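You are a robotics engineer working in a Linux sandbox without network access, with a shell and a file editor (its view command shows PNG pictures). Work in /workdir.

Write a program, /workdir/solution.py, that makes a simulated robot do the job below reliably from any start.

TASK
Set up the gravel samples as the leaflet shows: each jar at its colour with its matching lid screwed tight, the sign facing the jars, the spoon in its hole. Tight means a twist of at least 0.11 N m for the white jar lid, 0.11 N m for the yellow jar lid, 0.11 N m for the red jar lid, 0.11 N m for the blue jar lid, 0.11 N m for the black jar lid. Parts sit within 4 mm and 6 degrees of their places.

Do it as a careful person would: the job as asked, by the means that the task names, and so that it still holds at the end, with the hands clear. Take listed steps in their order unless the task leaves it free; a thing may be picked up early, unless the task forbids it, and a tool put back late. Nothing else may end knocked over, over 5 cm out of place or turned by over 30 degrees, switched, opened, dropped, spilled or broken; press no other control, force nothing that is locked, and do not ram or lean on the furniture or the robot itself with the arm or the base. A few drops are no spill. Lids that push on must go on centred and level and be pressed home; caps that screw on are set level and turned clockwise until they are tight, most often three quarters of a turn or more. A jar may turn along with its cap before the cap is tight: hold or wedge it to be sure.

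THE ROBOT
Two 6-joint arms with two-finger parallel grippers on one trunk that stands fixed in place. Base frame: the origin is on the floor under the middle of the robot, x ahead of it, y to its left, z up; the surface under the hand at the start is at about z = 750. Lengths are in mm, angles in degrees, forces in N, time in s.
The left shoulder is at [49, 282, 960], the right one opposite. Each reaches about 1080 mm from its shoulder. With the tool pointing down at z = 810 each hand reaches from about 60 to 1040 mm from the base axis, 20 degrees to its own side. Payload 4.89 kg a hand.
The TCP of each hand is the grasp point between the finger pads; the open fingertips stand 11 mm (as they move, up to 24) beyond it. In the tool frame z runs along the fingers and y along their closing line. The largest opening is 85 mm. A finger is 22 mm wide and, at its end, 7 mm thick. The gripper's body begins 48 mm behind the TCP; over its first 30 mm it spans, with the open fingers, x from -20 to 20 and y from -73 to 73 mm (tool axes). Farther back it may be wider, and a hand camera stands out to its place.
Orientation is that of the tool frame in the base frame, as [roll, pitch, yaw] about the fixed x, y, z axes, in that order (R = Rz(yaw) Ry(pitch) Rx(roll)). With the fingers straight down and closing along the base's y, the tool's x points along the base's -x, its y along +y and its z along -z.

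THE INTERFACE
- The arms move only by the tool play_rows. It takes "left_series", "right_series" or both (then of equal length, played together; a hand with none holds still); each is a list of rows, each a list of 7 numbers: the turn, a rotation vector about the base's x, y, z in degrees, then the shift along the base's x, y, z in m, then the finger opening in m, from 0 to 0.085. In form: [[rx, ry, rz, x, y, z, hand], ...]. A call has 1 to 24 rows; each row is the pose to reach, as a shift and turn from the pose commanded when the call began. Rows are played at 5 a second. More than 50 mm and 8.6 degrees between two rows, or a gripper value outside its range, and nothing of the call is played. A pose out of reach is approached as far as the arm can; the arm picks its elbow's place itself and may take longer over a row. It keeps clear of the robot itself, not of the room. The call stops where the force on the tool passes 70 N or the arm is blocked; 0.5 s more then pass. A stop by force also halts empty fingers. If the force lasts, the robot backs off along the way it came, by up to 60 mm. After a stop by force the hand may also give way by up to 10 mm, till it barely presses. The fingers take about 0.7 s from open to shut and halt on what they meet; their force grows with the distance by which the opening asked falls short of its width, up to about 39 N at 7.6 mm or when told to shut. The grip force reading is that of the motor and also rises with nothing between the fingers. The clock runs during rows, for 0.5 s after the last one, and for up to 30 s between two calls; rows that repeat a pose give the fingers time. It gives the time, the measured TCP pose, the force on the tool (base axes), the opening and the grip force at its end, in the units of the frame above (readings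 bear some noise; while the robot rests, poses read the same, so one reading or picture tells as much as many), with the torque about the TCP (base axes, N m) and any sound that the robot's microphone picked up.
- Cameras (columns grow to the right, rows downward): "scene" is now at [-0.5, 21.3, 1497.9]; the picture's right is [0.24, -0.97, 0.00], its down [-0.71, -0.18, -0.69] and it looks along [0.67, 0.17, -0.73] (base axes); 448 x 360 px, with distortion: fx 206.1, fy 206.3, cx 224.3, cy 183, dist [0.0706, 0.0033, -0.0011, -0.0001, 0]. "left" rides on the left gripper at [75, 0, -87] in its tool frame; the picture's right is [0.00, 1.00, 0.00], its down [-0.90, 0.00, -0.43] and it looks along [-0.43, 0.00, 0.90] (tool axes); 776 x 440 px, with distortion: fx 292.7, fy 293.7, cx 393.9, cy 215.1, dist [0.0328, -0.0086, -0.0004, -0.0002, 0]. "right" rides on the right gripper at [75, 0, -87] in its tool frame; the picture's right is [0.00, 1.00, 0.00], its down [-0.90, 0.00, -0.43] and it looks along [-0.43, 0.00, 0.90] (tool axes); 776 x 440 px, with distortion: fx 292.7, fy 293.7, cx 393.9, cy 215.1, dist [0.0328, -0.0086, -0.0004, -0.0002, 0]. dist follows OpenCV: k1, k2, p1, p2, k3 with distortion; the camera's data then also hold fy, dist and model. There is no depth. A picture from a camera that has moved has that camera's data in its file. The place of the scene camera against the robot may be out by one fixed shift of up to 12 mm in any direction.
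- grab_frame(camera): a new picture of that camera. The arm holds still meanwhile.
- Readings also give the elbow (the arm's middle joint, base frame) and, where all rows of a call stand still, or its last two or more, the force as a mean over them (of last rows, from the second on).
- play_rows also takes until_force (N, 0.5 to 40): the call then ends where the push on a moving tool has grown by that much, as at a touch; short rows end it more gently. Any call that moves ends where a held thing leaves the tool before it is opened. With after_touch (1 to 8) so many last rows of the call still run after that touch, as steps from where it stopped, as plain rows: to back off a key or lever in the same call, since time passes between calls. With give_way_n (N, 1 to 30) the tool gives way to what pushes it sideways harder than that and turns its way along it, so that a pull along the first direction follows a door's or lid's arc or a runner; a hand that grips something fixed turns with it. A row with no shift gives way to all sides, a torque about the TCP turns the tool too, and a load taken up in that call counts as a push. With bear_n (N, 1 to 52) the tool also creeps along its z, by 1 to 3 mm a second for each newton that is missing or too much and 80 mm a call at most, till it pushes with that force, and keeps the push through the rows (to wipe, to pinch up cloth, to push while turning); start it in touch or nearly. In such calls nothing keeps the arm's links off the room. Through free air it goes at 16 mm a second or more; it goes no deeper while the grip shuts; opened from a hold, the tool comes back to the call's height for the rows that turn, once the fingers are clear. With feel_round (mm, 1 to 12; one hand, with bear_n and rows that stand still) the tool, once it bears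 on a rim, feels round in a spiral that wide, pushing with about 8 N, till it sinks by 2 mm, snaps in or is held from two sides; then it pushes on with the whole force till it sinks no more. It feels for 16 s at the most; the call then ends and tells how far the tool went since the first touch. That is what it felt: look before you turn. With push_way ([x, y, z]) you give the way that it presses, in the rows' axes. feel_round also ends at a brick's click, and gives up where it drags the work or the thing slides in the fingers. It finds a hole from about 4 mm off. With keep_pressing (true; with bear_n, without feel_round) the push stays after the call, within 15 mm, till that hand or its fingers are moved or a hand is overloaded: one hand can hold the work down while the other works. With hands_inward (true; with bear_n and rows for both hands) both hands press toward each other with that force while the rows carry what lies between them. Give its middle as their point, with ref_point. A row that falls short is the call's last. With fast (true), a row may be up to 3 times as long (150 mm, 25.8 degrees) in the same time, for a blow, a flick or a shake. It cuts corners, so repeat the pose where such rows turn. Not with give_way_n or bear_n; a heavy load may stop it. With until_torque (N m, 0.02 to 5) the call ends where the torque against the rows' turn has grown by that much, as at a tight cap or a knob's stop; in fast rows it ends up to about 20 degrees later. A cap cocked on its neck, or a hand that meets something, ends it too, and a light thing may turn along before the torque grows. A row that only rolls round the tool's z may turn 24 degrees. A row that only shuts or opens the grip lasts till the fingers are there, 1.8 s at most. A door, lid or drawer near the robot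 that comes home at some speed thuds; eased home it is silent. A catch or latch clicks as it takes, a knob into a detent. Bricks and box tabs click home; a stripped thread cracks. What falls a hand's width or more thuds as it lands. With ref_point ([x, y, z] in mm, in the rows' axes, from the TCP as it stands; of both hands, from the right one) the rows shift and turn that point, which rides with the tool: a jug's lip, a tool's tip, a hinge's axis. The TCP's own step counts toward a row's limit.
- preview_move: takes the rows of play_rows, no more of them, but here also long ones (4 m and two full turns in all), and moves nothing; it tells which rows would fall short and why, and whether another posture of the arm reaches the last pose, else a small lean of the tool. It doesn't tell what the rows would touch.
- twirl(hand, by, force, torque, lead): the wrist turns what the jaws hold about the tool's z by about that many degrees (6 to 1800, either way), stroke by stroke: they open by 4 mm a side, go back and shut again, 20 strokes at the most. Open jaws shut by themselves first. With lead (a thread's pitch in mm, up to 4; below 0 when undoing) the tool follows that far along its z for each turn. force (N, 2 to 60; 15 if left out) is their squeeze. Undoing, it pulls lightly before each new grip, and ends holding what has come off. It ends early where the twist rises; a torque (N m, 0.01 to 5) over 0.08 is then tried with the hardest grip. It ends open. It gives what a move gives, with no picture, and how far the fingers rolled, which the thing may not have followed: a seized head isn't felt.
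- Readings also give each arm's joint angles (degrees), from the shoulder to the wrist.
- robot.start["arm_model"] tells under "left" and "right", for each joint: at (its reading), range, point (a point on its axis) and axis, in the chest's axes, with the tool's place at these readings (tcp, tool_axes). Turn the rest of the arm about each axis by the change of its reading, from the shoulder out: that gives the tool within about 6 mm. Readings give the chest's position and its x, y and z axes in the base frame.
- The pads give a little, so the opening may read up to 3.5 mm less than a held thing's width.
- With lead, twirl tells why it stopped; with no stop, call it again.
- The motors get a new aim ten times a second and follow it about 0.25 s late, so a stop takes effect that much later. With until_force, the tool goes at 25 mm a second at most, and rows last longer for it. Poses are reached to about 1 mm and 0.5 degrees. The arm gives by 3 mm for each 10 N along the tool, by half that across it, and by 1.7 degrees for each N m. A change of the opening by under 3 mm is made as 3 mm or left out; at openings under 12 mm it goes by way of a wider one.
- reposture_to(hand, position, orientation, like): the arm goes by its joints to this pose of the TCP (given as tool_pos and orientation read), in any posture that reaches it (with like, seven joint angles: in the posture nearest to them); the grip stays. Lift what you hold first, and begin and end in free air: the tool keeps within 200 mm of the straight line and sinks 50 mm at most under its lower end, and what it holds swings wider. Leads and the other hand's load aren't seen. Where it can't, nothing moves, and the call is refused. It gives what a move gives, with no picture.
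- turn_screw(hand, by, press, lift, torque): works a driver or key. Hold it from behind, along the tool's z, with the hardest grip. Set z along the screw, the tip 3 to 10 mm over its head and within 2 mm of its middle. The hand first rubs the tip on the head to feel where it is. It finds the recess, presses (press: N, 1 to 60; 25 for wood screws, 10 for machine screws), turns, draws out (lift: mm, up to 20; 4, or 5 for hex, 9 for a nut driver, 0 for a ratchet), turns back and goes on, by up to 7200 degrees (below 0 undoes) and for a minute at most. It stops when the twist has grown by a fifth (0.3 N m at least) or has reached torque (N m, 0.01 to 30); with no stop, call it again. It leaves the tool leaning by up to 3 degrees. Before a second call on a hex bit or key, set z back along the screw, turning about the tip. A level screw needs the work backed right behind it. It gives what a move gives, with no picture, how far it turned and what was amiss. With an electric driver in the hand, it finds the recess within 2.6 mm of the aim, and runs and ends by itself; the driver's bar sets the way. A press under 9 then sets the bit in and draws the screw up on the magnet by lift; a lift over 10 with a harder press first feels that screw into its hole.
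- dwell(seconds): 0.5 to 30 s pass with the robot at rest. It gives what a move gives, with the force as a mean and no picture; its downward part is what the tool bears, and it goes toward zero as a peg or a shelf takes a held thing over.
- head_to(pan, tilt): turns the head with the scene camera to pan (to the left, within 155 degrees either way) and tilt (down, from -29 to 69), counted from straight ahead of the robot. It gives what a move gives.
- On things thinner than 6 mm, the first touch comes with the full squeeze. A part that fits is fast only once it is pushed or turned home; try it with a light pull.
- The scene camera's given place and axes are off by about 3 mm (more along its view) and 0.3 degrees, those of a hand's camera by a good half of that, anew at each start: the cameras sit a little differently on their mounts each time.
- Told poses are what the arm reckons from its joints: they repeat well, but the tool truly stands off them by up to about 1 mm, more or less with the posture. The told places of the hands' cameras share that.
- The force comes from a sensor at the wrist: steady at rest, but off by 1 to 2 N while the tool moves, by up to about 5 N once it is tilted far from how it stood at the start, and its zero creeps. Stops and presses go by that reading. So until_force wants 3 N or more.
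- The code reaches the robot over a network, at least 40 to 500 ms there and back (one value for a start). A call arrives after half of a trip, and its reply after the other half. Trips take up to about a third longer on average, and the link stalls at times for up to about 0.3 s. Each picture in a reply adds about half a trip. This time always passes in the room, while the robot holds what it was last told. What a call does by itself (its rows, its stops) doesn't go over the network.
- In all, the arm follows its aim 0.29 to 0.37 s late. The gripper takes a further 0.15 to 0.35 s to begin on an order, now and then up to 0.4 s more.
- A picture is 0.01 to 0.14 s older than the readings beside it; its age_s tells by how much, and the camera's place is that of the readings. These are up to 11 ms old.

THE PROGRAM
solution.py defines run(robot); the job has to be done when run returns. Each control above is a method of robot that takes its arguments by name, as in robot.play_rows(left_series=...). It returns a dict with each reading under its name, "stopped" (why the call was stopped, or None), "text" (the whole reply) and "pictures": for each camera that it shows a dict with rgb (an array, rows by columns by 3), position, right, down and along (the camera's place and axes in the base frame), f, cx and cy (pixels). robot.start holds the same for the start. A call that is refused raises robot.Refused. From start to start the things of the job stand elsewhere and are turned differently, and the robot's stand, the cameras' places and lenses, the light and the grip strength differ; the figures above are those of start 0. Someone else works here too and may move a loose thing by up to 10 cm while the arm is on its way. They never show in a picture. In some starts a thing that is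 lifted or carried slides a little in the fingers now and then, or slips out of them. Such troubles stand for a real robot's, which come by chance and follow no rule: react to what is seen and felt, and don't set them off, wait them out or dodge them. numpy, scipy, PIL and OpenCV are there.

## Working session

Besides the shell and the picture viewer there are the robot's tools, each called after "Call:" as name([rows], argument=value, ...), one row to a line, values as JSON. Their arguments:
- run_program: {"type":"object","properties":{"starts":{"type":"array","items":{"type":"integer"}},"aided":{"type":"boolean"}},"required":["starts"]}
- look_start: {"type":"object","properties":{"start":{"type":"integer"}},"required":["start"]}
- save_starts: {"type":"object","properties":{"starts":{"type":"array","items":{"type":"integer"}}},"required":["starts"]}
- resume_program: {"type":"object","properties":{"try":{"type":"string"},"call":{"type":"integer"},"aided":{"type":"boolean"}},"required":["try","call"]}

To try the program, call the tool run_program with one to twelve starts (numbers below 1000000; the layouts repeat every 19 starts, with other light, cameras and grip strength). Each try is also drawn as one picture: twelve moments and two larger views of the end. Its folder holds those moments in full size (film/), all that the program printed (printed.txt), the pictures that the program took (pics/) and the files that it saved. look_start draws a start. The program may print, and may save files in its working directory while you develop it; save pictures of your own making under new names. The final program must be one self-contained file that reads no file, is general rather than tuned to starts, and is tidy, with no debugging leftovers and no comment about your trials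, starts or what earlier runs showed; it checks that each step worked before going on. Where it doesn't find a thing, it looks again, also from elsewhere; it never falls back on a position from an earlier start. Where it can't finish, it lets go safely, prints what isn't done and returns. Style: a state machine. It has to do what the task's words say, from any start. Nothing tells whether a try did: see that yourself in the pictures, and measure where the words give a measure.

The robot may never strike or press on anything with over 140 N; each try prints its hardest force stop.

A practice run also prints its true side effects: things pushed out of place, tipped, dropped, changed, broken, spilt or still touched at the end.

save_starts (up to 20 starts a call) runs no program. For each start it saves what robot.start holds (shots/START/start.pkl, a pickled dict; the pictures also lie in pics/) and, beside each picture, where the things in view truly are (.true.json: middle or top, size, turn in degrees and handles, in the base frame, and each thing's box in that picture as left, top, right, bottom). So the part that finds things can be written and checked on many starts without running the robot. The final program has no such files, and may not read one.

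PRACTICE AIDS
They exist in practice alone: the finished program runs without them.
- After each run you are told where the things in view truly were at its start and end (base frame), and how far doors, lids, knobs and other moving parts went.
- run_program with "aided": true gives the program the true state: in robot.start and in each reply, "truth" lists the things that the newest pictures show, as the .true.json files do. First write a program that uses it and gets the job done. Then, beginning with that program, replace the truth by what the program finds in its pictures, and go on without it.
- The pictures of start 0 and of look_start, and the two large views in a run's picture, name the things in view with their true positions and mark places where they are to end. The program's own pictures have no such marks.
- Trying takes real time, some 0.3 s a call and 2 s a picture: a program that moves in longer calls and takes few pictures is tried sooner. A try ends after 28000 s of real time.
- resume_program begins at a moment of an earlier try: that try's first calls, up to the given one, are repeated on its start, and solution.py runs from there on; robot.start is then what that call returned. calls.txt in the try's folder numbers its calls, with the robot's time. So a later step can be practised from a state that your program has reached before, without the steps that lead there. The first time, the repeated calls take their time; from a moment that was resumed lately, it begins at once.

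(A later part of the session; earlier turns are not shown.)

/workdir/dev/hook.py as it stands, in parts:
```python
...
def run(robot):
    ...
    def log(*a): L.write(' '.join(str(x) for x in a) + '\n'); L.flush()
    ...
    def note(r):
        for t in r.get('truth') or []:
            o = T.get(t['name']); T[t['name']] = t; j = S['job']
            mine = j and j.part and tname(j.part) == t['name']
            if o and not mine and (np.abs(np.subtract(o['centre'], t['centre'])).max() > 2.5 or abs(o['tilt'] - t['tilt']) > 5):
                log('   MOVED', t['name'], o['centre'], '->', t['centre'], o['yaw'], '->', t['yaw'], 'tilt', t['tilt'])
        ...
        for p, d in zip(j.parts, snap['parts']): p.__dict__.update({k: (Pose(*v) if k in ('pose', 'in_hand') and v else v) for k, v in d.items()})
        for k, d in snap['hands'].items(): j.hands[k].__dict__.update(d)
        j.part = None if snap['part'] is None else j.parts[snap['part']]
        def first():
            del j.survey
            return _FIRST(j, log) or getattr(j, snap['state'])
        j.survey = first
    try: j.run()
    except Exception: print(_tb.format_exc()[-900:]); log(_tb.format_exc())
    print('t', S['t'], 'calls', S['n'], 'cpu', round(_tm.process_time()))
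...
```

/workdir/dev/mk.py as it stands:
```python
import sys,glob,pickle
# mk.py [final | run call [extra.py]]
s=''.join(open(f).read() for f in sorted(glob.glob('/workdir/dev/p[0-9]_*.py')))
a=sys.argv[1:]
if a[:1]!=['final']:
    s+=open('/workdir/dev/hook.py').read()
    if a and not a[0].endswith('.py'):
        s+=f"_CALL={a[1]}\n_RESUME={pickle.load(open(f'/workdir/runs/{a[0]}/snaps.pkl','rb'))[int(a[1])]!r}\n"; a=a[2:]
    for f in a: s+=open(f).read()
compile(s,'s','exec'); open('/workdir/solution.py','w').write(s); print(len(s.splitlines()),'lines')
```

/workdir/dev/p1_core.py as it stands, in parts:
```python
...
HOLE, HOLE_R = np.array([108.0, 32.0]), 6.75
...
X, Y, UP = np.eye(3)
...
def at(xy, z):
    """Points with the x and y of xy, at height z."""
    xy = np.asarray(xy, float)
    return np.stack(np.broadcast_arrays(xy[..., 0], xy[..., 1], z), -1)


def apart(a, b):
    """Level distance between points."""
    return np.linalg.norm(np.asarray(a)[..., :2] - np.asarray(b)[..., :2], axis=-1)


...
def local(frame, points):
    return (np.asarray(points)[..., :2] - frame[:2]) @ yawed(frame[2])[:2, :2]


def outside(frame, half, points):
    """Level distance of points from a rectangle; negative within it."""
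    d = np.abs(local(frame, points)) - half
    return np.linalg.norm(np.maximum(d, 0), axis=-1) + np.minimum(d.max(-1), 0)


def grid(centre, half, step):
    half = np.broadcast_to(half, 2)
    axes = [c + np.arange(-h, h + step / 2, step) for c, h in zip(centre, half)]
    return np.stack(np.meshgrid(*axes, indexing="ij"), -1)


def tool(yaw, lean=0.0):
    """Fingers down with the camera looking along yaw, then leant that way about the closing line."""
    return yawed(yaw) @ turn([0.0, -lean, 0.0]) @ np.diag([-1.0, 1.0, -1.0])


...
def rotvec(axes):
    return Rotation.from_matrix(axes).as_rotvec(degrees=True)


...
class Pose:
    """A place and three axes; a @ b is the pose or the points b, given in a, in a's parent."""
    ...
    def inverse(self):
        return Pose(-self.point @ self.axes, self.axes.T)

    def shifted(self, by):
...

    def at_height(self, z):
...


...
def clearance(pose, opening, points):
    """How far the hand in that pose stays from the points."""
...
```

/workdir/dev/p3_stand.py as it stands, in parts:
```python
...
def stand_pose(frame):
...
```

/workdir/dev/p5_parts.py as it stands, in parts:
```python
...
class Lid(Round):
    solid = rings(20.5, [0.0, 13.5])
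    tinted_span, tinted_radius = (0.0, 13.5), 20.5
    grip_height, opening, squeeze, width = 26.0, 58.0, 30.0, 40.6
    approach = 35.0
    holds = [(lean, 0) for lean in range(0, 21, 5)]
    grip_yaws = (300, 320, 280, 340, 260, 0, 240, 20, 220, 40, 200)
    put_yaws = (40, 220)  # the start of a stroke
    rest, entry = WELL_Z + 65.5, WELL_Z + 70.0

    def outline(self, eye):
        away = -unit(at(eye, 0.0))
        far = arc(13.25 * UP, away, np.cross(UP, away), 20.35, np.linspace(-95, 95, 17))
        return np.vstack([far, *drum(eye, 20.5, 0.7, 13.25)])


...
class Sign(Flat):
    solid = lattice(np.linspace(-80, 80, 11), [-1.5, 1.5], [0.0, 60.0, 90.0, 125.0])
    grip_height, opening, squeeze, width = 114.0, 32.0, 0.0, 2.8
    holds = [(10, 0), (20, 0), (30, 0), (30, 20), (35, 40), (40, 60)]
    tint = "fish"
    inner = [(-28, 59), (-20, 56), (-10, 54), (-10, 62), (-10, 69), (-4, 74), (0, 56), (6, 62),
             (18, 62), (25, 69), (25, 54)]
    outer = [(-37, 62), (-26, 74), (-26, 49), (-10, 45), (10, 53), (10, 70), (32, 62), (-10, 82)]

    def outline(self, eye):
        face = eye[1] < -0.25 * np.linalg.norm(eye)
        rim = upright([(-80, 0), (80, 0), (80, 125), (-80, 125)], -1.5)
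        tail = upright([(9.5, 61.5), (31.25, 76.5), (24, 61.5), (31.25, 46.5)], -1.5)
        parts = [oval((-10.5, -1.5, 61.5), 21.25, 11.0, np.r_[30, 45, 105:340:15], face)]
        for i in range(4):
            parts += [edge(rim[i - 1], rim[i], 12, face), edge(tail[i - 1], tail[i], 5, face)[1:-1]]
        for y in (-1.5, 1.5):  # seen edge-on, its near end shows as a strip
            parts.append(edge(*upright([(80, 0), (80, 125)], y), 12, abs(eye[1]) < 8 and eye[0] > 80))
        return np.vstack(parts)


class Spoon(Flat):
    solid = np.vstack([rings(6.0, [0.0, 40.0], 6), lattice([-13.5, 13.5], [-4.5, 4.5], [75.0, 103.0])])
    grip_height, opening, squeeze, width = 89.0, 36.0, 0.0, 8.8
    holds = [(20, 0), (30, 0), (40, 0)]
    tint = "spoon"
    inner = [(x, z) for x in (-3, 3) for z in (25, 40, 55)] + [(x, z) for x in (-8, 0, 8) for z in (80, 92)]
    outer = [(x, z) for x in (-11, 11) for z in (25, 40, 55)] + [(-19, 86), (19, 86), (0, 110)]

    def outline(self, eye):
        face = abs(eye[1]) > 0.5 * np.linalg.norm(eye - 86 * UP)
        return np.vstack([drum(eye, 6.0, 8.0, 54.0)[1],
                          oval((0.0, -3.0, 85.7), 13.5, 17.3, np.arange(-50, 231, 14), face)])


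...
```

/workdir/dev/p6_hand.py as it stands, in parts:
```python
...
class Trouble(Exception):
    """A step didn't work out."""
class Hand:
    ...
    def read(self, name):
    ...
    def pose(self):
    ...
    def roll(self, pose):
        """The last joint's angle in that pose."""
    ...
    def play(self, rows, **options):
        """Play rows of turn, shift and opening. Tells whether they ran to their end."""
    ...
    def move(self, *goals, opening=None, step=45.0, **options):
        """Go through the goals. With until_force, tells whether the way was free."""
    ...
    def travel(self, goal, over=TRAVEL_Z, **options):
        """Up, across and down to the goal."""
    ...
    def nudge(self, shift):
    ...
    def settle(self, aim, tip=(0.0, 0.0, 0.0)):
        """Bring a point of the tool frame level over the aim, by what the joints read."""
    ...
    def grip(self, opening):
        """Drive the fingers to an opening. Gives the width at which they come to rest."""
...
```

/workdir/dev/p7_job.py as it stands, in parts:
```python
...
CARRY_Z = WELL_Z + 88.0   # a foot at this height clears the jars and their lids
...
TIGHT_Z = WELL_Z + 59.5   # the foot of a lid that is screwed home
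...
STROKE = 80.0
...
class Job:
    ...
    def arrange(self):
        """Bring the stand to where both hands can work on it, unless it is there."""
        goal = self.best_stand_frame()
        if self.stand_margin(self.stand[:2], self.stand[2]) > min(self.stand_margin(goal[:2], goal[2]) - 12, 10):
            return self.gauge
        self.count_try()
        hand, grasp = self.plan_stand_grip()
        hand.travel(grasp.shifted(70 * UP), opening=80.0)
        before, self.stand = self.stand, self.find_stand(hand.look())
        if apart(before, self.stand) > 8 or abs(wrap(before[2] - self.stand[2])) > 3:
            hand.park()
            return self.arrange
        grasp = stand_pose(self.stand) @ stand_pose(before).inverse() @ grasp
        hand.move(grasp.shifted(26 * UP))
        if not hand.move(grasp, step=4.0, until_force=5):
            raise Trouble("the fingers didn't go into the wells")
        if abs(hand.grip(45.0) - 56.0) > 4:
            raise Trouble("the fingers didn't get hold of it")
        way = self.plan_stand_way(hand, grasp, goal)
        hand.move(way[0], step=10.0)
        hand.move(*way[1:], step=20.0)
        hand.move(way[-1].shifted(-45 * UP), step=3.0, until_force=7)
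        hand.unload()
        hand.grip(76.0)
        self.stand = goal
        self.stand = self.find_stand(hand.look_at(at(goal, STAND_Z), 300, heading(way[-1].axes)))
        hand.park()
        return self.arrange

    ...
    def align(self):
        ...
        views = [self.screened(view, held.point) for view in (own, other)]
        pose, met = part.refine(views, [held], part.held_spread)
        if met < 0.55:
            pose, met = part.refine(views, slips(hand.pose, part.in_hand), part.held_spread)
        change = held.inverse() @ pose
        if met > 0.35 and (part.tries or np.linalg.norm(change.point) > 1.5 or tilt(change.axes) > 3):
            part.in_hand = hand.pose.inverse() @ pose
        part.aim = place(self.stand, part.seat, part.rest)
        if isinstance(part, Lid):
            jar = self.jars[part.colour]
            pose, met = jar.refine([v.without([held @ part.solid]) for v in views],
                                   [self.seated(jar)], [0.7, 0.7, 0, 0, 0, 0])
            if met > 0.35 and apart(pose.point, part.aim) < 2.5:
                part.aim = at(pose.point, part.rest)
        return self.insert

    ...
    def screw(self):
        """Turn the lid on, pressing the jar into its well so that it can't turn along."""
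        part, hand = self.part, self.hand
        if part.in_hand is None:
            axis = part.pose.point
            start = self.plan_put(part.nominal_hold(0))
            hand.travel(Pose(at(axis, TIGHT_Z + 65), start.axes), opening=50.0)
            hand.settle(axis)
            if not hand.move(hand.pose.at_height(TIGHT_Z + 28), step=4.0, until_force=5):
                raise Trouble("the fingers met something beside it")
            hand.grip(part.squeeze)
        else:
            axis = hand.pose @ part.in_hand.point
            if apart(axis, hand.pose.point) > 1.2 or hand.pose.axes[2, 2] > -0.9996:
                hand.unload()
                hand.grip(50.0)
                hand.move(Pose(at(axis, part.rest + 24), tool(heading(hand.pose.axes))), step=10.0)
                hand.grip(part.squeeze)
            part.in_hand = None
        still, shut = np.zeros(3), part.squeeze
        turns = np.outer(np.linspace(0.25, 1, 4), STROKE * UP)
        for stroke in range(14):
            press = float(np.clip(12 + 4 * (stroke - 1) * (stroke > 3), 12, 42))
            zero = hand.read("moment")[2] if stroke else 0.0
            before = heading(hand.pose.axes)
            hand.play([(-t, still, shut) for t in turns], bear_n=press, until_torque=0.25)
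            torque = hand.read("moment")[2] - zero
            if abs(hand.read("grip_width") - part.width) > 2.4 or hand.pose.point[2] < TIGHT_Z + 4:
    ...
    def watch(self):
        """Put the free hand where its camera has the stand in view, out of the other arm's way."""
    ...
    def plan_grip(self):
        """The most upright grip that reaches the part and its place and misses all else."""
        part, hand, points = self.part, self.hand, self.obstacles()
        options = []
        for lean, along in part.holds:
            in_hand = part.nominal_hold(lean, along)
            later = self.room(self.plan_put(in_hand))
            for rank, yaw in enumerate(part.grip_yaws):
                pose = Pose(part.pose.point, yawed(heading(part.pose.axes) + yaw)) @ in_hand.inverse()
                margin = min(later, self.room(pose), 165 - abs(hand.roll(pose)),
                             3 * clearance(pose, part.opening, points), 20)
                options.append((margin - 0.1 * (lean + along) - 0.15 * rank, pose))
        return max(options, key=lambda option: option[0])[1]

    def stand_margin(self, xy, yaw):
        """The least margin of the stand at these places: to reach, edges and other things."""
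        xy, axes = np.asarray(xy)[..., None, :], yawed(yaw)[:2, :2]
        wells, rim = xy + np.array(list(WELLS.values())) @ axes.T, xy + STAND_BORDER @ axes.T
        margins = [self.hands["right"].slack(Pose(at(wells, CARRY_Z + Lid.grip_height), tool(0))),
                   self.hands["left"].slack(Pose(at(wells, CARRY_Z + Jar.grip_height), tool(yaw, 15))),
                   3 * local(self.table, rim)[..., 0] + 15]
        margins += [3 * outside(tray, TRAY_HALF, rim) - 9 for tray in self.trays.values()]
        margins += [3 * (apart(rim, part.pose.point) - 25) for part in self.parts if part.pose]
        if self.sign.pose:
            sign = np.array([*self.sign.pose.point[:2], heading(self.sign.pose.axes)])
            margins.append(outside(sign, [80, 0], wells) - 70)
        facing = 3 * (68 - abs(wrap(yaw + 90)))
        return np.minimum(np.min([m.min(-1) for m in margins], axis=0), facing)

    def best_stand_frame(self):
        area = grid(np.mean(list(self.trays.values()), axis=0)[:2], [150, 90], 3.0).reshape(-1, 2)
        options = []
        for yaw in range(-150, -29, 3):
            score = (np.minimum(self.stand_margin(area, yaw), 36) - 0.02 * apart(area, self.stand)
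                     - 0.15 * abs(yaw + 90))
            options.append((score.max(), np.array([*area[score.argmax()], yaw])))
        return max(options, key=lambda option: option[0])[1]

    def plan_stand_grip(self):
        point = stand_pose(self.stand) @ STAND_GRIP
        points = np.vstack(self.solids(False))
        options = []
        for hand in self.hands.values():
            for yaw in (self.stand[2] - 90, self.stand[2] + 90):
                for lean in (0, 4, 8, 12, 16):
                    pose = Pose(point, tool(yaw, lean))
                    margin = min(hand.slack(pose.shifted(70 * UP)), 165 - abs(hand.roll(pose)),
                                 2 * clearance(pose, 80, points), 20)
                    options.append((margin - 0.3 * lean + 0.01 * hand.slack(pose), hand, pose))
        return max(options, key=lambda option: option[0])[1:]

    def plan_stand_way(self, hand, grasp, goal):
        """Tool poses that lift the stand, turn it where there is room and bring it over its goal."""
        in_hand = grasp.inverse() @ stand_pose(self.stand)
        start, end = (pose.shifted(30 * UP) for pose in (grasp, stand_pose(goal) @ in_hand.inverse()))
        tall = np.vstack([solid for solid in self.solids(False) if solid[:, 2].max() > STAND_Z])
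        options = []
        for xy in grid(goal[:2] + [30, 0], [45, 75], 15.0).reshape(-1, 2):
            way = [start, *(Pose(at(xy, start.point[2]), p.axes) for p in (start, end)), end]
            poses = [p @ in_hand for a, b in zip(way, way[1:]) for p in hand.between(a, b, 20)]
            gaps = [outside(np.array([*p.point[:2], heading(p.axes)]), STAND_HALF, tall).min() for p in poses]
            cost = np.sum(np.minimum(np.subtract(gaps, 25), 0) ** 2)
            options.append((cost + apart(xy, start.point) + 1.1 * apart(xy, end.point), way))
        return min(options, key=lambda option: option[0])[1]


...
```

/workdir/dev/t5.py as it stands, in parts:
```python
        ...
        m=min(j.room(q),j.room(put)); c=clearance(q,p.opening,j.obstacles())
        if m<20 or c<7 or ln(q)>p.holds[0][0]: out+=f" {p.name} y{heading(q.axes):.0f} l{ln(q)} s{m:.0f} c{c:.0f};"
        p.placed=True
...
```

```bash
cd /workdir; python3 - <<'E'
s=open('dev/p7_job.py').read()
def rep(a,b):
    global s
    assert s.count(a)==1,(s.count(a),a)
    s=s.replace(a,b)
a=s.index('        margins = [self.hands["right"].slack'); b=s.index('        margins += [3 * outside(tray')
s=s[:a]+'''        left, right = self.hands.values()

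        def slack(hand, seats, kind, swing, lean):
            return hand.slack(Pose(at(seats, CARRY_Z + kind.grip_height), tool(yaw + swing, lean)))

        margins = [np.maximum(slack(right, wells, Lid, 0, 0), slack(left, wells, Lid, 0, 0)),
                   slack(right, wells, Lid, 140, 20), slack(left, wells, Jar, 30, 24),
                   np.maximum(*(slack(right, xy + axes @ HOLE, Spoon, 180, lean) for lean in (0, 30))),
                   2 * local(self.table, rim)[..., 0] + 30]
'''+s[b:]
a=s.index('        if part.in_hand is None:\n            axis'); b=s.index('        still, shut =')
s=s[:a]+'''        if part.in_hand is None:
            starts = [(other, Pose(at(part.aim, TIGHT_Z + 29), tool(self.stand[2] + yaw)))
                      for other in (hand, self.watcher) for yaw in (STROKE / 2, 180 + STROKE / 2)]
            hand, start = max(starts, key=lambda s: min(s[0].slack(s[1]), 15, 120 - abs(s[0].roll(s[1]) - 40)))
            part.side = hand.side
            self.watch()
            hand.travel(start.shifted(25 * UP), over=CARRY_Z + 40, opening=54.0)
            hand.settle(start.point)
            if not hand.move(hand.pose.at_height(start.point[2]), step=4.0, until_force=5):
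                raise Trouble("the fingers met something beside it")
            hand.grip(part.squeeze)
        part.in_hand, part.placed = None, True
'''+s[b:]
rep('''                if isinstance(part, Lid):
                    part.placed = True
                    return self.screw
                return self.release
''','''                ready = isinstance(part, Lid) and np.hypot(*foot[:2]) < 1.2 and np.linalg.norm(
                    rotvec(put.axes @ tool(self.stand[2] + 180 + STROKE / 2).T)) < 1.5
                return self.screw if ready else self.release
''')
rep("hand, grasp = self.plan_stand_grip()","hand, grasp = self.plan_stand_grip(goal)")
rep("def plan_stand_grip(self):","def plan_stand_grip(self, goal):")
rep('''                    margin = min(hand.slack(pose.shifted(70 * UP)), 165 - abs(hand.roll(pose)),
                                 2 * clearance(pose, 80, points), 20)
''','''                    end = stand_pose(goal) @ stand_pose(self.stand).inverse() @ pose
                    margin = min(hand.slack(pose.shifted(70 * UP)), hand.slack(end), 20,
                                 2 * clearance(pose, 80, points), *(4 * (172 - abs(hand.roll(p))) for p in (pose, end)))
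''')
rep("3 * clearance(pose, part.opening, points), 20)","4 * clearance(pose, part.opening, points), 15)")
rep("grid(goal[:2] + [30, 0], [45, 75], 15.0)","grid(goal[:2] + [25, 0], [25, 75], 25.0)")
open('dev/p7_job.py','w').write(s)
s=open('dev/p5_parts.py').read()
rep("put_yaws = (40, 220)  # the start of a stroke","put_yaws = (40, 20, 0, -20, -40)")
rep("[(10, 0), (20, 0), (30, 0), (30, 20), (35, 40), (40, 60)]","[(0, 0), (10, 0), (20, 0), (30, 0), (30, 20), (35, 40), (40, 60)]")
rep("[(20, 0), (30, 0), (40, 0)]","[(lean, 0) for lean in range(0, 41, 10)]")
rep("range(0, 21, 5)","range(0, 26, 5)")
open('dev/p5_parts.py','w').write(s)
E
sed -i 's/plan_stand_grip()/plan_stand_grip(g)/; s/if m<20 or c<7/if m<15 or c<5/' dev/t5.py; python3 dev/t5.py
```

```text
0 [695.  45.  -4.] m-54 -> [665.  81. -87.] m33 l l0 s186 roll -73>-159 gap34 5.8s |
1 [849. -47.  94.] m-324 -> [840. -37. -90.] m36 r l0 s46 roll -12>163 gap50 6.0s | black jar y-89 l18 s15 c31; blue jar y-89 l12 s21 c30; red jar y-89 l6 s20 c32; white lid y27 l5 s19 c8; sign y87 l20 s30 c57;
2 [781.  -3. 180.] m-75 -> [758. -29. -90.] m37 l l0 s92 roll 111>-156 gap40 6.4s | yellow lid y31 l0 s92 c5;
3 [895. -13. 111.] m-273 -> [840.  12. -90.] m37 r l8 s23 roll 3>160 gap38 6.2s | black jar y-90 l12 s21 c31; blue jar y-90 l6 s20 c32; white lid y27 l10 s18 c8; yellow lid y27 l5 s19 c6; sign y87 l30 s32 c36;
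4 [887. 109. 120.] m-246 -> [805.  96. -90.] m36 l l0 s37 roll 42>-166 gap48 6.2s | black jar y-35 l12 s24 c11; white jar y-35 l6 s16 c33; white lid y31 l15 s17 c8; yellow lid y31 l10 s20 c6; red lid y31 l5 s16 c16; sign y91 l40 s11 c15; spoon y91 l30 s19 c56;
5 [782. -16. 153.] m-147 -> [780. -13. -90.] m36 r l0 s93 roll 43>160 gap51 6.2s |
6 [ 800.  -27. -137.] m22 -> [771. -12. -90.] m36 r l0 s89 roll 114>159 gap44 5.7s |
7 [776. 114.  29.] m-153 -> [763. 130. -90.] m36 l l0 s142 roll 133>12 gap39 5.7s | white lid y30 l15 s20 c8; yellow lid y30 l5 s16 c6; sign y90 l20 s26 c57;
8 [788. 151. -68.] m-17 -> [768. 140. -90.] m36 l l0 s154 roll 33>12 gap46 5.9s | white lid y28 l15 s17 c8; yellow lid y28 l10 s23 c7; red lid y28 l0 s15 c16; sign y88 l20 s17 c57;
9 [ 874.  100. -133.] m-71 -> [814.  84. -90.] m37 l l0 s56 roll 149>-165 gap42 6.0s | white lid y30 l15 s17 c8; yellow lid y30 l10 s20 c6; red lid y30 l5 s16 c16; sign y90 l30 s28 c36;
10 [833.  39. 159.] m-143 -> [826.  44. -90.] m37 l l0 s64 roll 86>-163 gap48 6.0s | black jar y-92 l6 s25 c32; white lid y27 l15 s23 c8; yellow lid y27 l5 s18 c6; sign y87 l30 s33 c36;
11 [849.  40.  -2.] m-122 -> [ 790.   58. -141.] m14 l l0 s47 roll -75>146 gap16 6.2s | white lid y29 l20 s22 c7; yellow lid y29 l5 s15 c6; sign y89 l10 s34 c74;
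12 [799.   6. -25.] m-45 -> [748. -20. -90.] m38 l l0 s77 roll -94>-157 gap34 6.2s |
13 [842. 118. 149.] m-159 -> [786. 116. -90.] m36 l l0 s86 roll -109>13 gap43 6.2s | white lid y28 l15 s18 c7; yellow lid y28 l10 s23 c7; red lid y28 l5 s20 c16; sign y88 l30 s38 c36;
14 [845. 151.  16.] m-197 -> [775. 130. -90.] m36 l l0 s92 roll 116>12 gap61 6.3s | white lid y30 l15 s18 c8; yellow lid y30 l10 s23 c6; red lid y30 l0 s15 c16; sign y90 l20 s16 c57;
15 [754.  26.   2.] m-72 -> [ 770.   40. -141.] m40 l l0 s124 roll -68>147 gap14 6.5s | white lid y27 l10 s15 c8;
16 [785.  71.  91.] m-333 -> [786.  70. -90.] m46 l l0 s115 roll 17>-164 gap37 6.5s | white lid y30 l10 s22 c8; yellow lid y30 l5 s20 c6; sign y90 l20 s36 c57;
17 [758. -58. 143.] m-177 -> [752. -44. -90.] m36 r l0 s134 roll 35>161 gap42 6.1s |
18 [881. -67. -80.] m-11 -> [782. -42. -90.] m37 r l0 s37 roll -5>-18 gap33 5.8s | black jar y-87 l6 s18 c32;
```

```bash
cd /workdir; python3 - <<'E'
s=open('dev/p7_job.py').read()
s=s.replace("- 0.02 * apart(area, self.stand)\n","- 0.05 * apart(area, self.hands[\"right\"].base)\n")
open('dev/p7_job.py','w').write(s)
E
python3 dev/mk.py
```

```text
1365 lines
```

Call:
run_program(starts=[0,3], aided=true)

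```text
start 0: the program ran to its end; ended at 2 s after 1 calls; force stops 0; side effects: none; picture: runs/010_start0/film.png
truly, at the start (base frame, mm): wooden sample stand middle [695.0, 45.0, 764.0], turned -4.0 degrees; white gravel jar middle [728.0, 270.0, 789.0], turned -85.0 degrees; yellow gravel jar middle [592.0, 394.0, 789.0], turned -85.0 degrees; red gravel jar middle [660.0, 332.0, 789.0], turned -85.0 degrees; blue gravel jar middle [605.0, 258.0, 789.0], turned -85.0 degrees; black gravel jar middle [715.0, 405.0, 789.0], turned -85.0 degrees; gravel sign middle [751.0, -150.0, 816.0], turned -90.0 degrees; green sample spoon middle [745.0, -252.0, 806.0], turned -90.0 degrees; white jar lid middle [602.0, -170.0, 761.0], turned -90.0 degrees; yellow jar lid middle [602.0, -238.0, 761.0], turned -90.0 degrees; red jar lid middle [670.0, -205.0, 761.0], turned -90.0 degrees; blue jar lid middle [670.0, -130.0, 761.0], turned -90.0 degrees; black jar lid middle [602.0, -102.0, 761.0], turned -90.0 degrees; lid tray middle [670.0, -170.0, 760.0], turned -90.0 degrees; tare key middle [844.0, -315.0, 777.0], slid to -0.0 (shut 0.0, open 2.0); on/off key middle [853.0, -287.0, 777.0], slid to -0.0 (shut 0.0, open 2.0)
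truly, at the end (base frame, mm): wooden sample stand middle [695.0, 45.0, 764.0], turned -4.0 degrees; white gravel jar middle [728.0, 270.0, 789.0], turned -85.0 degrees; yellow gravel jar middle [592.0, 394.0, 789.0], turned -85.0 degrees; red gravel jar middle [660.0, 332.0, 789.0], turned -85.0 degrees; blue gravel jar middle [605.0, 258.0, 789.0], turned -85.0 degrees; black gravel jar middle [715.0, 405.0, 789.0], turned -85.0 degrees; gravel sign middle [751.0, -150.0, 816.0], turned -90.0 degrees; green sample spoon middle [745.0, -252.0, 806.0], turned -90.0 degrees; white jar lid middle [602.0, -170.0, 761.0], turned -90.0 degrees; yellow jar lid middle [602.0, -238.0, 761.0], turned -90.0 degrees; red jar lid middle [670.0, -205.0, 761.0], turned -90.0 degrees; blue jar lid middle [670.0, -130.0, 761.0], turned -90.0 degrees; black jar lid middle [602.0, -102.0, 761.0], turned -90.0 degrees; lid tray middle [670.0, -170.0, 760.0], turned -90.0 degrees; tare key middle [844.0, -315.0, 777.0], slid to -0.0 (shut 0.0, open 2.0); on/off key middle [853.0, -287.0, 777.0], slid to -0.0 (shut 0.0, open 2.0)
truly, parts that move: tare key slides from 0 (shut) to 2 (open) mm: -0 at the start, -0 to -0 on the way, -0 at the end; on/off key slides from 0 (shut) to 2 (open) mm: -0 at the start, -0 to -0 on the way, -0 at the end
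travel
    self.move(*way, goal, **options)
    ~~~~~~~~~^^^^^^^^^^^^^^^^^^^^^^^
  File "solution.py", line 701, in move
    if not self.play(rows, **options):
           ~~~~~~~~~^^^^^^^^^^^^^^^^^
  File "solution.py", line 677, in play
    self.reply = self.robot.play_rows(**{f"{self.side}_series": series}, **options)
                 ~~~~~~~~~~~~~~~~~~~~^^^^^^^^^^^^^^^^^^^^^^^^^^^^^^^^^^^^^^^^^^^^^^
  File "solution.py", line 1310, in call
    S['n'] += 1; r = getattr(robot, k)(**kw); S['t'] = r.get('time', S['t']); note(r)
                                                                              ~~~~^^^
  File "solution.py", line 1303, in note
    if o and not mine and (np.abs(np.subtract(o['centre'], t['centre'])).max() > 2.5 or abs(o['tilt'] - t['tilt']) > 5):
                                                                                            ~^^^^^^^^
KeyError: 'tilt'

t 1.5 calls 1 cpu 0

start 3: the program ran to its end; ended at 15 s after 9 calls; force stops 0; side effects: none; picture: runs/010_start3/film.png
truly, at the start (base frame, mm): wooden sample stand middle [895.0, -13.0, 764.0], turned 111.0 degrees; white gravel jar middle [882.0, 202.0, 789.0], turned -90.0 degrees; yellow gravel jar middle [758.0, 338.0, 789.0], turned -90.0 degrees; red gravel jar middle [820.0, 270.0, 789.0], turned -90.0 degrees; blue gravel jar middle [758.0, 202.0, 789.0], turned -90.0 degrees; black gravel jar middle [882.0, 338.0, 789.0], turned -90.0 degrees; gravel sign middle [889.0, -260.0, 816.0], turned -93.0 degrees; green sample spoon middle [877.0, -362.0, 806.0], turned -93.0 degrees; white jar lid middle [738.0, -273.0, 761.0], turned -93.0 degrees; yellow jar lid middle [735.0, -340.0, 761.0], turned -93.0 degrees; red jar lid middle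 [805.0, -311.0, 761.0], turned -93.0 degrees; blue jar lid middle [808.0, -236.0, 761.0], turned -93.0 degrees; black jar lid middle [742.0, -205.0, 761.0], turned -93.0 degrees; jar tray middle [820.0, 270.0, 756.0], turned -90.0 degrees; lid tray middle [806.0, -276.0, 760.0], turned -93.0 degrees
truly, at the end (base frame, mm): wooden sample stand middle [895.0, -13.0, 764.0], turned 111.0 degrees; white gravel jar middle [882.0, 202.0, 789.0], turned -90.0 degrees; yellow gravel jar middle [758.0, 338.0, 789.0], turned -90.0 degrees; red gravel jar middle [820.0, 270.0, 789.0], turned -90.0 degrees; blue gravel jar middle [758.0, 202.0, 789.0], turned -90.0 degrees; black gravel jar middle [882.0, 338.0, 789.0], turned -90.0 degrees; gravel sign middle [889.0, -260.0, 816.0], turned -93.0 degrees; green sample spoon middle [877.0, -362.0, 806.0], turned -93.0 degrees; white jar lid middle [738.0, -273.0, 761.0], turned -93.0 degrees; yellow jar lid middle [735.0, -340.0, 761.0], turned -93.0 degrees; red jar lid middle [805.0, -311.0, 761.0], turned -93.0 degrees; blue jar lid middle [808.0, -236.0, 761.0], turned -93.0 degrees; black jar lid middle [742.0, -205.0, 761.0], turned -93.0 degrees; lid tray middle [806.0, -276.0, 760.0], turned -93.0 degrees; on/off key middle [1003.0, -387.0, 777.0], slid to -0.0 (shut 0.0, open 2.0); tare key middle [994.0, -415.0, 777.0], slid to -0.0 (shut 0.0, open 2.0)
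truly, parts that move: on/off key slides from 0 (shut) to 2 (open) mm: -0 at the start, -0 to -0 on the way, -0 at the end; tare key slides from 0 (shut) to 2 (open) mm: -0 at the start, -0 to -0 on the way, -0 at the end
 near = hand.look_at(at(tray, TRAY_Z), 340, -25 * hand.sign * self.tries)
  File "solution.py", line 749, in look_at
    return self.look()
           ~~~~~~~~~^^
  File "solution.py", line 1320, in look2
    v = look(h); j = S['job']
  File "solution.py", line 738, in look
    picture = self.robot.grab_frame(camera=self.side)["pictures"][self.side]
              ~~~~~~~~~~~~~~~~~~~~~^^^^^^^^^^^^^^^^^^
  File "solution.py", line 1310, in call
    S['n'] += 1; r = getattr(robot, k)(**kw); S['t'] = r.get('time', S['t']); note(r)
                                                                              ~~~~^^^
  File "solution.py", line 1303, in note
    if o and not mine and (np.abs(np.subtract(o['centre'], t['centre'])).max() > 2.5 or abs(o['tilt'] - t['tilt']) > 5):
                                                                                            ~^^^^^^^^
KeyError: 'tilt'

t 14.5 calls 9 cpu 4
```

```bash
cd /workdir; sed -i "s/            o = T.get(t\['name'\]); T\[t/            t.setdefault('tilt', 0); t.setdefault('yaw', 0); o = T.get(t['name']); T[t/" dev/hook.py; sed -i 's/format_exc()\[-900:\]/format_exc()[-300:]/' dev/hook.py; python3 dev/mk.py
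```

```text
1365 lines
```

Call:
run_program(starts=[0], aided=true)

```text
start 0: the program ran to its end; ended at 163 s after 97 calls; force stops 0; side effects: none; picture: runs/011_start0/film.png
truly, at the start (base frame, mm): wooden sample stand middle [695.0, 45.0, 764.0], turned -4.0 degrees; white gravel jar middle [728.0, 270.0, 789.0], turned -85.0 degrees; yellow gravel jar middle [592.0, 394.0, 789.0], turned -85.0 degrees; red gravel jar middle [660.0, 332.0, 789.0], turned -85.0 degrees; blue gravel jar middle [605.0, 258.0, 789.0], turned -85.0 degrees; black gravel jar middle [715.0, 405.0, 789.0], turned -85.0 degrees; gravel sign middle [751.0, -150.0, 816.0], turned -90.0 degrees; green sample spoon middle [745.0, -252.0, 806.0], turned -90.0 degrees; white jar lid middle [602.0, -170.0, 761.0], turned -90.0 degrees; yellow jar lid middle [602.0, -238.0, 761.0], turned -90.0 degrees; red jar lid middle [670.0, -205.0, 761.0], turned -90.0 degrees; blue jar lid middle [670.0, -130.0, 761.0], turned -90.0 degrees; black jar lid middle [602.0, -102.0, 761.0], turned -90.0 degrees; lid tray middle [670.0, -170.0, 760.0], turned -90.0 degrees; tare key middle [844.0, -315.0, 777.0], slid to -0.0 (shut 0.0, open 2.0); on/off key middle [853.0, -287.0, 777.0], slid to -0.0 (shut 0.0, open 2.0)
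truly, at the end (base frame, mm): wooden sample stand middle [638.0, 79.0, 764.0], turned -129.0 degrees; white gravel jar middle [728.0, 270.0, 789.0], turned -85.0 degrees; yellow gravel jar middle [592.0, 394.0, 789.0], turned -85.0 degrees; red gravel jar middle [660.0, 332.0, 789.0], turned -85.0 degrees; blue gravel jar middle [605.0, 258.0, 789.0], turned -85.0 degrees; black gravel jar middle [617.0, 42.0, 795.0], turned -126.0 degrees; gravel sign middle [751.0, -150.0, 816.0], turned -90.0 degrees; green sample spoon middle [745.0, -252.0, 806.0], turned -90.0 degrees; white jar lid middle [602.0, -170.0, 761.0], turned -90.0 degrees; yellow jar lid middle [602.0, -238.0, 761.0], turned -90.0 degrees; red jar lid middle [670.0, -205.0, 761.0], turned -90.0 degrees; blue jar lid middle [670.0, -130.0, 761.0], turned -90.0 degrees; black jar lid middle [602.0, -102.0, 761.0], turned -90.0 degrees; jar tray middle [660.0, 332.0, 756.0], turned -85.0 degrees; lid tray middle [670.0, -170.0, 760.0], turned -90.0 degrees; tare key middle [844.0, -315.0, 777.0], slid to -0.0 (shut 0.0, open 2.0)
truly, parts that move: tare key slides from 0 (shut) to 2 (open) mm: -0 at the start, -0 to -0 on the way, -0 at the end; on/off key slides from 0 (shut) to 2 (open) mm: -0 at the start, -0 to -0 on the way, -0 at the end
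insert (black jar): the left hand falls short of its aim
insert (black jar): the left hand falls short of its aim
insert (black jar): the left hand falls short of its aim
insert (black jar): the left hand falls short of its aim
insert (black jar): the left hand falls short of its aim
insert (black jar): the left hand falls short of its aim
insert (black jar): the left hand falls short of its aim
insert (black jar): the left hand falls short of its aim
insert (black jar): the left hand falls short of its aim
Not done: black jar, blue jar, red jar, yellow jar, white jar, white lid, yellow lid, red lid, blue lid, black lid, sign, spoon
t 162.8 calls 97 cpu 22
```

```bash
cd /workdir; cat > dev/lg.sh <<'E'
#!/bin/bash
# lg.sh run from-regex lines [width]
cd /workdir; awk -v pat="$2" '$0~pat{f=1} f' runs/$1/log.txt | head -${3:-40} | sed -E 's/ +/ /g; s/\[ /[/g; s/ \]/]/g; s/\.0?([], ])/\1/g; s/stopped: //; s/until_//g' | tr -d "'" | cut -c1-${4:-190}
E
chmod +x dev/lg.sh; dev/lg.sh 011_start0 arrange 22; dev/lg.sh 011_start0 choose 36
```

```text
== arrange call 12 t21.6
 13 t31.8 l 16r [-0.2 -0.2 -94.1 152.9 -379.8 -151.6 80] > [693.3 39.6 851] [-179.8 -0.2 86] F [0.4 -0.6 0.5] M [0.08, 0.08, 0.02] w 80.4 0 
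 14 look left
 STAND met 0.59 [696.7 42.1 -4] err [1.7 -2.9 -0]
 STAND met 0.57 [696.7 42.1 -4] err [1.7 -2.9 -0]
 15 t34.2 l 2r [-0.2 -0.2 -0 2.9 -3.5 -44 80] > [695.7 36.3 808] [-179.9 0.3 86] F [0.6 -0.2 0.8] M [0.04, 0.09, 0.01] w 80.4 0 
 16 t36.4 l 7r [0.3 -0.1 -0 0.5 -0.2 -27 80] {force: 5} > [696.2 36.7 780.1] [179.6 0.1 86] F [0.1 -0.6 0.8] M [0.08, 0.01, 0.03] w 80.4 0.2 
 17 t38.4 l 3r [0 0 0 0 0 0 45] > [696.6 35.6 780.2] [179.6 0.1 86] F [0.8 -0.5 0.5] M [0.17, 0.1, 0] w 55.6 38.5 
 MOVED wooden sample stand [697, 45, 764] -> [697, 46, 795] -4 -> -4 tilt 1
 18 t40.2 l 5r [0.1 0.4 -0 -0.4 0.5 30.8 45] > [696.7 36.2 811.1] [-179.8 -0.1 86] F [0.4 -0.7 -2.8] M [0.07, 0.05, -0.01] w 55.6 38.9 
 MOVED wooden sample stand [697, 46, 795] -> [628, 76, 795] -4 -> 129 tilt 0
 19 t45.4 l 22r [0.2 -0.2 133.1 -61 43.9 -0.1 45] > [635.3 80.8 810.8] [-180 -0.1 -141] F [0.6 -0.8 -2.1] M [0.13, 0.07, -0.01] w 55.6 38.1 
 MOVED wooden sample stand [628, 76, 795] -> [637, 79, 795] 129 -> -129 tilt 0
 20 t49.4 l 16r [0 0 101.9 -4.7 3.8 0 45] > [630 84.3 811.5] [179.7 0 -39.4] F [0.3 -0.5 -2.8] M [0.09, 0.06, 0.02] w 55.6 38.8 
 MOVED wooden sample stand [637, 79, 795] -> [638, 79, 764] -129 -> -129 tilt 0
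 21 t52.8 l 16r [0.2 -0.2 0.4 1 -0.5 -45.5 45] {force: 7} > [631.2 83.7 780.3] [179.8 -0.2 -39] F [-0.1 -0.3 -0.9] M [-0.06, 0.14, -0.05] w 55.6 38.6 stopped in row 14 (left hand): TOUCH; th
 22 t54.6 l 3r [0 0 0 0 0 0 76] > [631.2 83.7 780.4] [179.9 -0.2 -39] F [0.1 -0.4 0.2] M [0.05, 0, 0.02] w 76.4 0.2 
 23 t57 l 8r [0.2 0.1 0 6.6 -5.3 200.4 85] > [637.7 79 980.8] [-179.8 0 -39] F [0.2 -0.7 0.2] M [0.09, 0.03, 0] w 85.2 0 
 24 look left
 STAND met 0.88 [637.2 75.8 -128.9] err [-0.8 -2.2 0.1]
 25 t61.9 l 19r [0.1 0.2 -141 -97.8 341.1 22.2 85] > [540.2 419.8 1003.1] [-179.8 0.3 -179.8] F [0.7 -0.7 0.2] M [0.1, 0.1, 0.02] w 85.2 0.1 
== arrange call 25 t61.9
== choose call 43 t102.9
 44 t106.2 r 13r [0.1 -40.2 -0.4 -71.6 498.1 -5.4 85] > [467.6 78.1 997.3] [179.9 39.7 179.4] F [0.7 2 1] M [-0.23, 0.2, -0.22] w 85.2 0.1 
== locate black jar call 44 t106.2
 45 t110 l 15r [0 -0.2 -84.4 182.4 -12.1 -144.8 62] > [722.2 407.5 857.2] [180 0.1 95.8] F [0.4 -0.8 0.7] M [0.11, 0.06, 0.02] w 62.4 0 
 46 look left
 FIT black jar 5 met 0.82 [716.4 403.7 789] d [-3.9 0.1 0] [0 0 -0] err [1.4 -1.3 0] tilt 0
== grasp black jar call 46 t110.0
 47 t111.8 l 2r [0.1 0 -0.4 -5.8 -3.8 0.8 62] > [716.5 403.9 858.5] [180 0.1 95.3] F [0.4 -0.7 0.5] M [0.1, 0.05, 0] w 62.4 0 
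 48 t114.6 l 10r [0.1 0 0.1 -0.1 -0.2 -45.5 62] {force: 5} > [717 404 813.2] [-180 -0.4 95.3] F [0.4 -0.6 0.7] M [0.08, 0.05, 0.02] w 62.4 0.1 
 49 t115.7 l 2r [0 0 0 -0.5 -0.7 0 62] > [716.2 402.7 813.4] [-180 -0.4 95.3] F [0.2 -0.7 0.8] M [0.1, 0.03, 0.01] w 62.4 0 
 50 t116.9 l 2r [0 0 0 0.3 0.6 0 62] > [716.9 404 813.2] [-180 -0.4 95.3] F [-0.2 -0.6 0.7] M [0.08, -0.03, 0] w 62.4 0.1 
 51 t118 l 2r [0 0 0 -0.4 -0.7 0 62] > [716 402.8 813.1] [-180 -0.4 95.3] F [-0.2 -0.6 0.5] M [0.08, -0.02, 0] w 62.4 0.1 
 52 look left
 FIT black jar 1 met 0.91 [716.3 403.6 789] d [0.1 -0.1 -0] [0 -0 0] err [1.3 -1.4 -0] tilt 0
 53 t120.3 l 3r [0 0 0 0 0 0 25] > [716 402.8 813.2] [-180 -0.4 95.3] F [-0.1 -0.5 0.9] M [0.07, -0.02, 0] w 38 39 
 54 t121.9 l 4r [0 0 0 0 0 25 25] > [715.9 402.8 838] [-180 -0.4 95.3] F [0 -0.8 -1] M [0.12, -0.01, -0.01] w 38 39.2 
== carry black jar call 54 t121.9
 55 t126.3 l 20r [-0.4 0.1 -44.2 -144.3 -395.6 67.2 25] > [586.7 47.6 905.3] [179.9 0 55.7] F [0.3 -0.4 -0.6] M [0.06, 0.05, -0.01] w 38 38.3 
== align black jar call 55 t126.3
 56 look left
 57 look right
 STAND met 0.92 [637.2 78.8 -128.8] err [-0.8 0.8 0.2]
 STAND met 0.88 [638.6 76.1 -128.9] err [0.6 -1.9 0.1]
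 FIT black jar 1 met 0.83 [587.9 48.3 880.9] d [0.7 -0.6 -0.2] [0 0.2 -0] err [-0.1 -1.7 -0.1] tilt 0
== insert black jar call 57 t126.3
 58 t127.9 l 22r [0.1 0.1 -4.6 -13.3 -42.8 -63.1 25] {force: 5} > [586.9 48.1 905.3] [179.9 0 55.7] F [0.3 -0.3 -0.6] M [0.04, 0.05, 0] w 38 38.8 
!! Trouble the left hand falls short of its aim
== recover black jar call 58 t127.9
== carry black jar call 58 t127.9
 59 t128.9 l 3r [0.1 0.1 -4.6 -13.5 -43.3 -0.1 25] > [586.9 48.1 905.3] [179.9 0 55.7] F [0.4 -0.4 -0.6] M [0.05, 0.06, 0] w 38 38.6 
== align black jar call 59 t128.9
 60 look left
 61 look right
 STAND met 0.92 [637 78.8 -128.8] err [-1 0.8 0.2]
 STAND met 0.88 [638.6 76.1 -128.9] err [0.6 -1.9 0.1]
 FIT black jar 1 met 0.79 [588 48.4 880.9] d [0.3 -0.7 -0.2] [0 0.1 -0] err [-0 -1.6 -0.1] tilt 0
```

```bash
cd /workdir; grep -E "^  (55|58|59) t" runs/011_start0/log.txt | cut -c150-; tail -12 runs/011_start0/log.txt | cut -c1-200
```

```text
01] w 38.0 38.3 
, 0.05, 0.0] w 38.0 38.8 
 38.6 
== insert black jar call 89 t147.6
  90 t149.2 l 22r [  0.2   0.   -4.6 -14.8 -42.9 -62.8  25. ] {'until_force': 5} > [586.9  48.1 905.3] [179.9   0.   55.7] F [ 0.2 -0.3 -0.6] M [0.05, 0.04, 0.0] w 38.0 38.9 
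!!  Trouble the left hand falls short of its aim
== recover black jar call 90 t149.2
== finish black jar call 90 t149.2
  91 t150.2 l 22r [  0.    0.    0.    0.    0.  -87.5  25. ] {'until_force': 5} > [586.9  48.1 905.3] [179.9   0.   55.7] F [ 0.4 -0.5 -0.6] M [0.08, 0.06, 0.0] w 38.0 38.8 
  92 t151.2 l 10r [  0.    0.    0.    0.    0.  -39.8  25. ] {'until_force': 5} > [586.9  48.1 905.3] [179.9   0.   55.7] F [ 0.6 -0.3 -0.6] M [0.05, 0.1, 0.0] w 38.0 38.6 
  93 t152.9 l 3r [ 0.  0.  0.  0.  0.  0. 52.]  > [586.9  48.1 905.3] [179.9   0.   55.7] F [ 0.2 -0.2  0.4] M [0.03, 0.03, 0.0] w 51.6 0.1 
  94 t154.1 l 2r [ 0.   0.   0.   0.   0.  12.7 52. ]  > [586.8  47.8 917.9] [179.9   0.   55.7] F [ 0.  -0.9 -0.3] M [0.14, -0.02, 0.0] w 51.6 0.0 
  95 t158.3 l 17r [ -0.1   0.1 124.3 -46.9 372.3  85.1  85. ]  > [ 539.3  420.5 1003.2] [179.8   0.1 179.8] F [ 0.1 -1.   0.2] M [0.15, 0.0, 0.0] w 85.2 0.0 
  96 t159.5 r 2r [ 0.  0.  0.  0.  0.  1. 85.]  > [467.6  78.6 998.5] [179.8  39.7 179.4] F [0.6 2.2 0.8] M [-0.22, 0.2, -0.22] w 85.2 0.1 
  97 t162.8 r 13r [   0.    39.7    0.5   72.1 -498.5    4.5   85. ]  > [ 539.8 -420.9 1003.2] [ 179.8    0.4 -179.7] F [ 0.  -0.1  0. ] M [0.02, 0.02, -0.01] w 85.2 0.2 
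```

View /workdir/runs/011_start0/film.png

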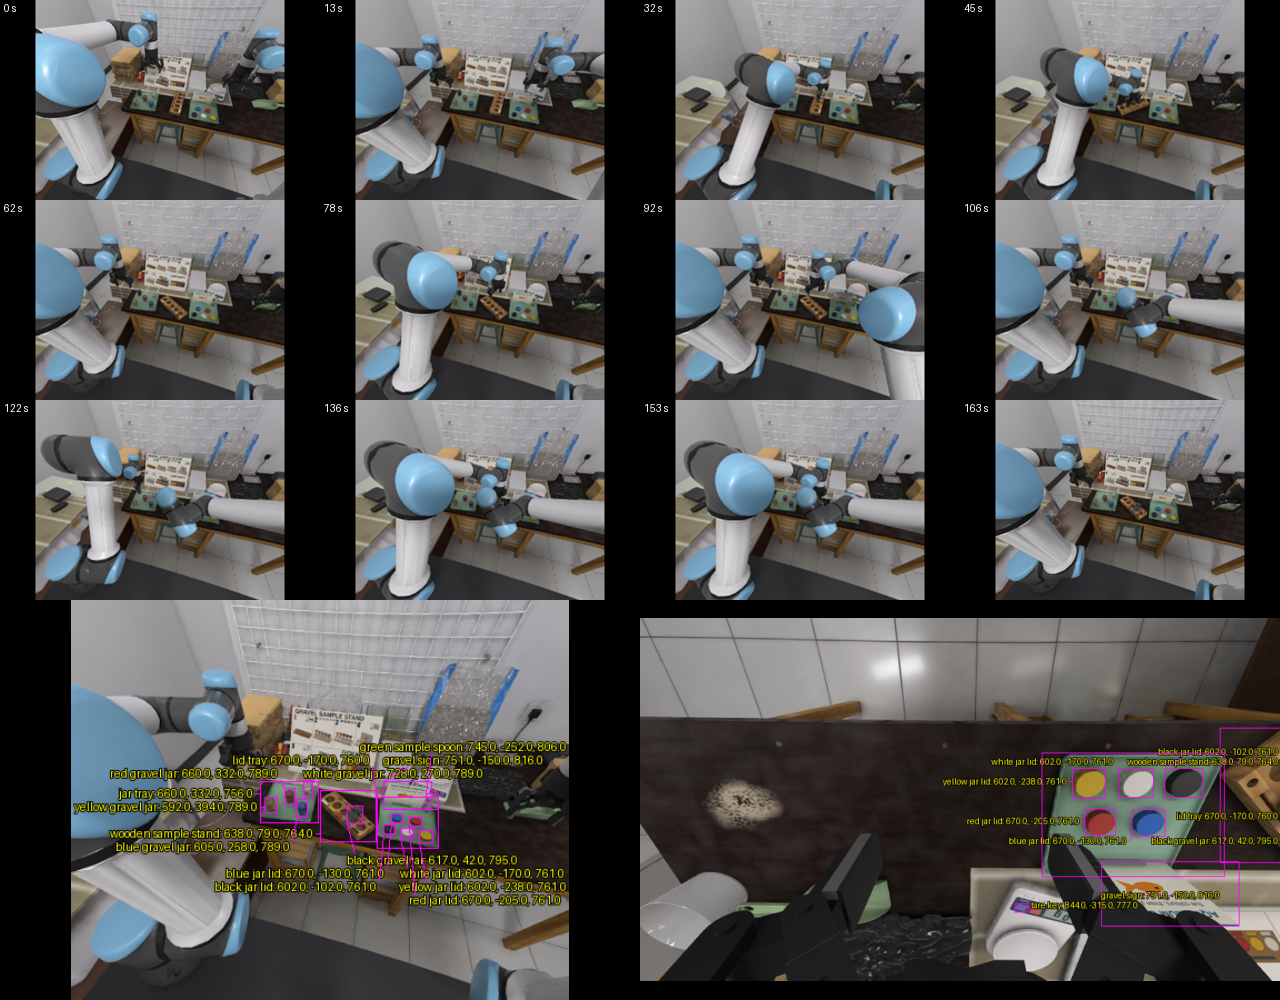

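```bash
cd /workdir; cat > dev/x1.py <<'E'
def _FIRST(j, log):
    h=j.hands['left']; w=j.hands['right']
    r=j.robot.preview_move(left_series=[[0,0,0,-.013,-.043,0,.025]]); print(r['text'][:400], list(r.keys()))
    h.nudge([-5,-10,0]); print([x for x in h.reply['text'].split('\n') if len(x)>75][:3])
    w.move(w.pose.shifted([-100,0,0]))
    for d in (1,1,-1,-1,.5,.5,-.5,-.5,.2,.2,-.2,-.2,.1,-.1,2,-2):
        p=h.pose.point; h.nudge([0,d,0]); print(d,h.pose.point-p,end='; ')
    print()
    for d in (1,1,-1,-1,.5,.5,-.5,-.5,.2,.2,-.2,-.2):
        p=h.pose.point; h.nudge([d,0,0]); print(d,h.pose.point-p,end='; ')
    print()
    for d in (-3,-3,-5,-10,10,-3,-10):
        p=h.pose.point; h.play([(np.zeros(3),[0,0,d*k/5],25) for k in range(1,6)]); print(d,h.pose.point-p,end='; ')
    return lambda: None
E
python3 dev/mk.py 011_start0 55 dev/x1.py
```

```text
1381 lines
```

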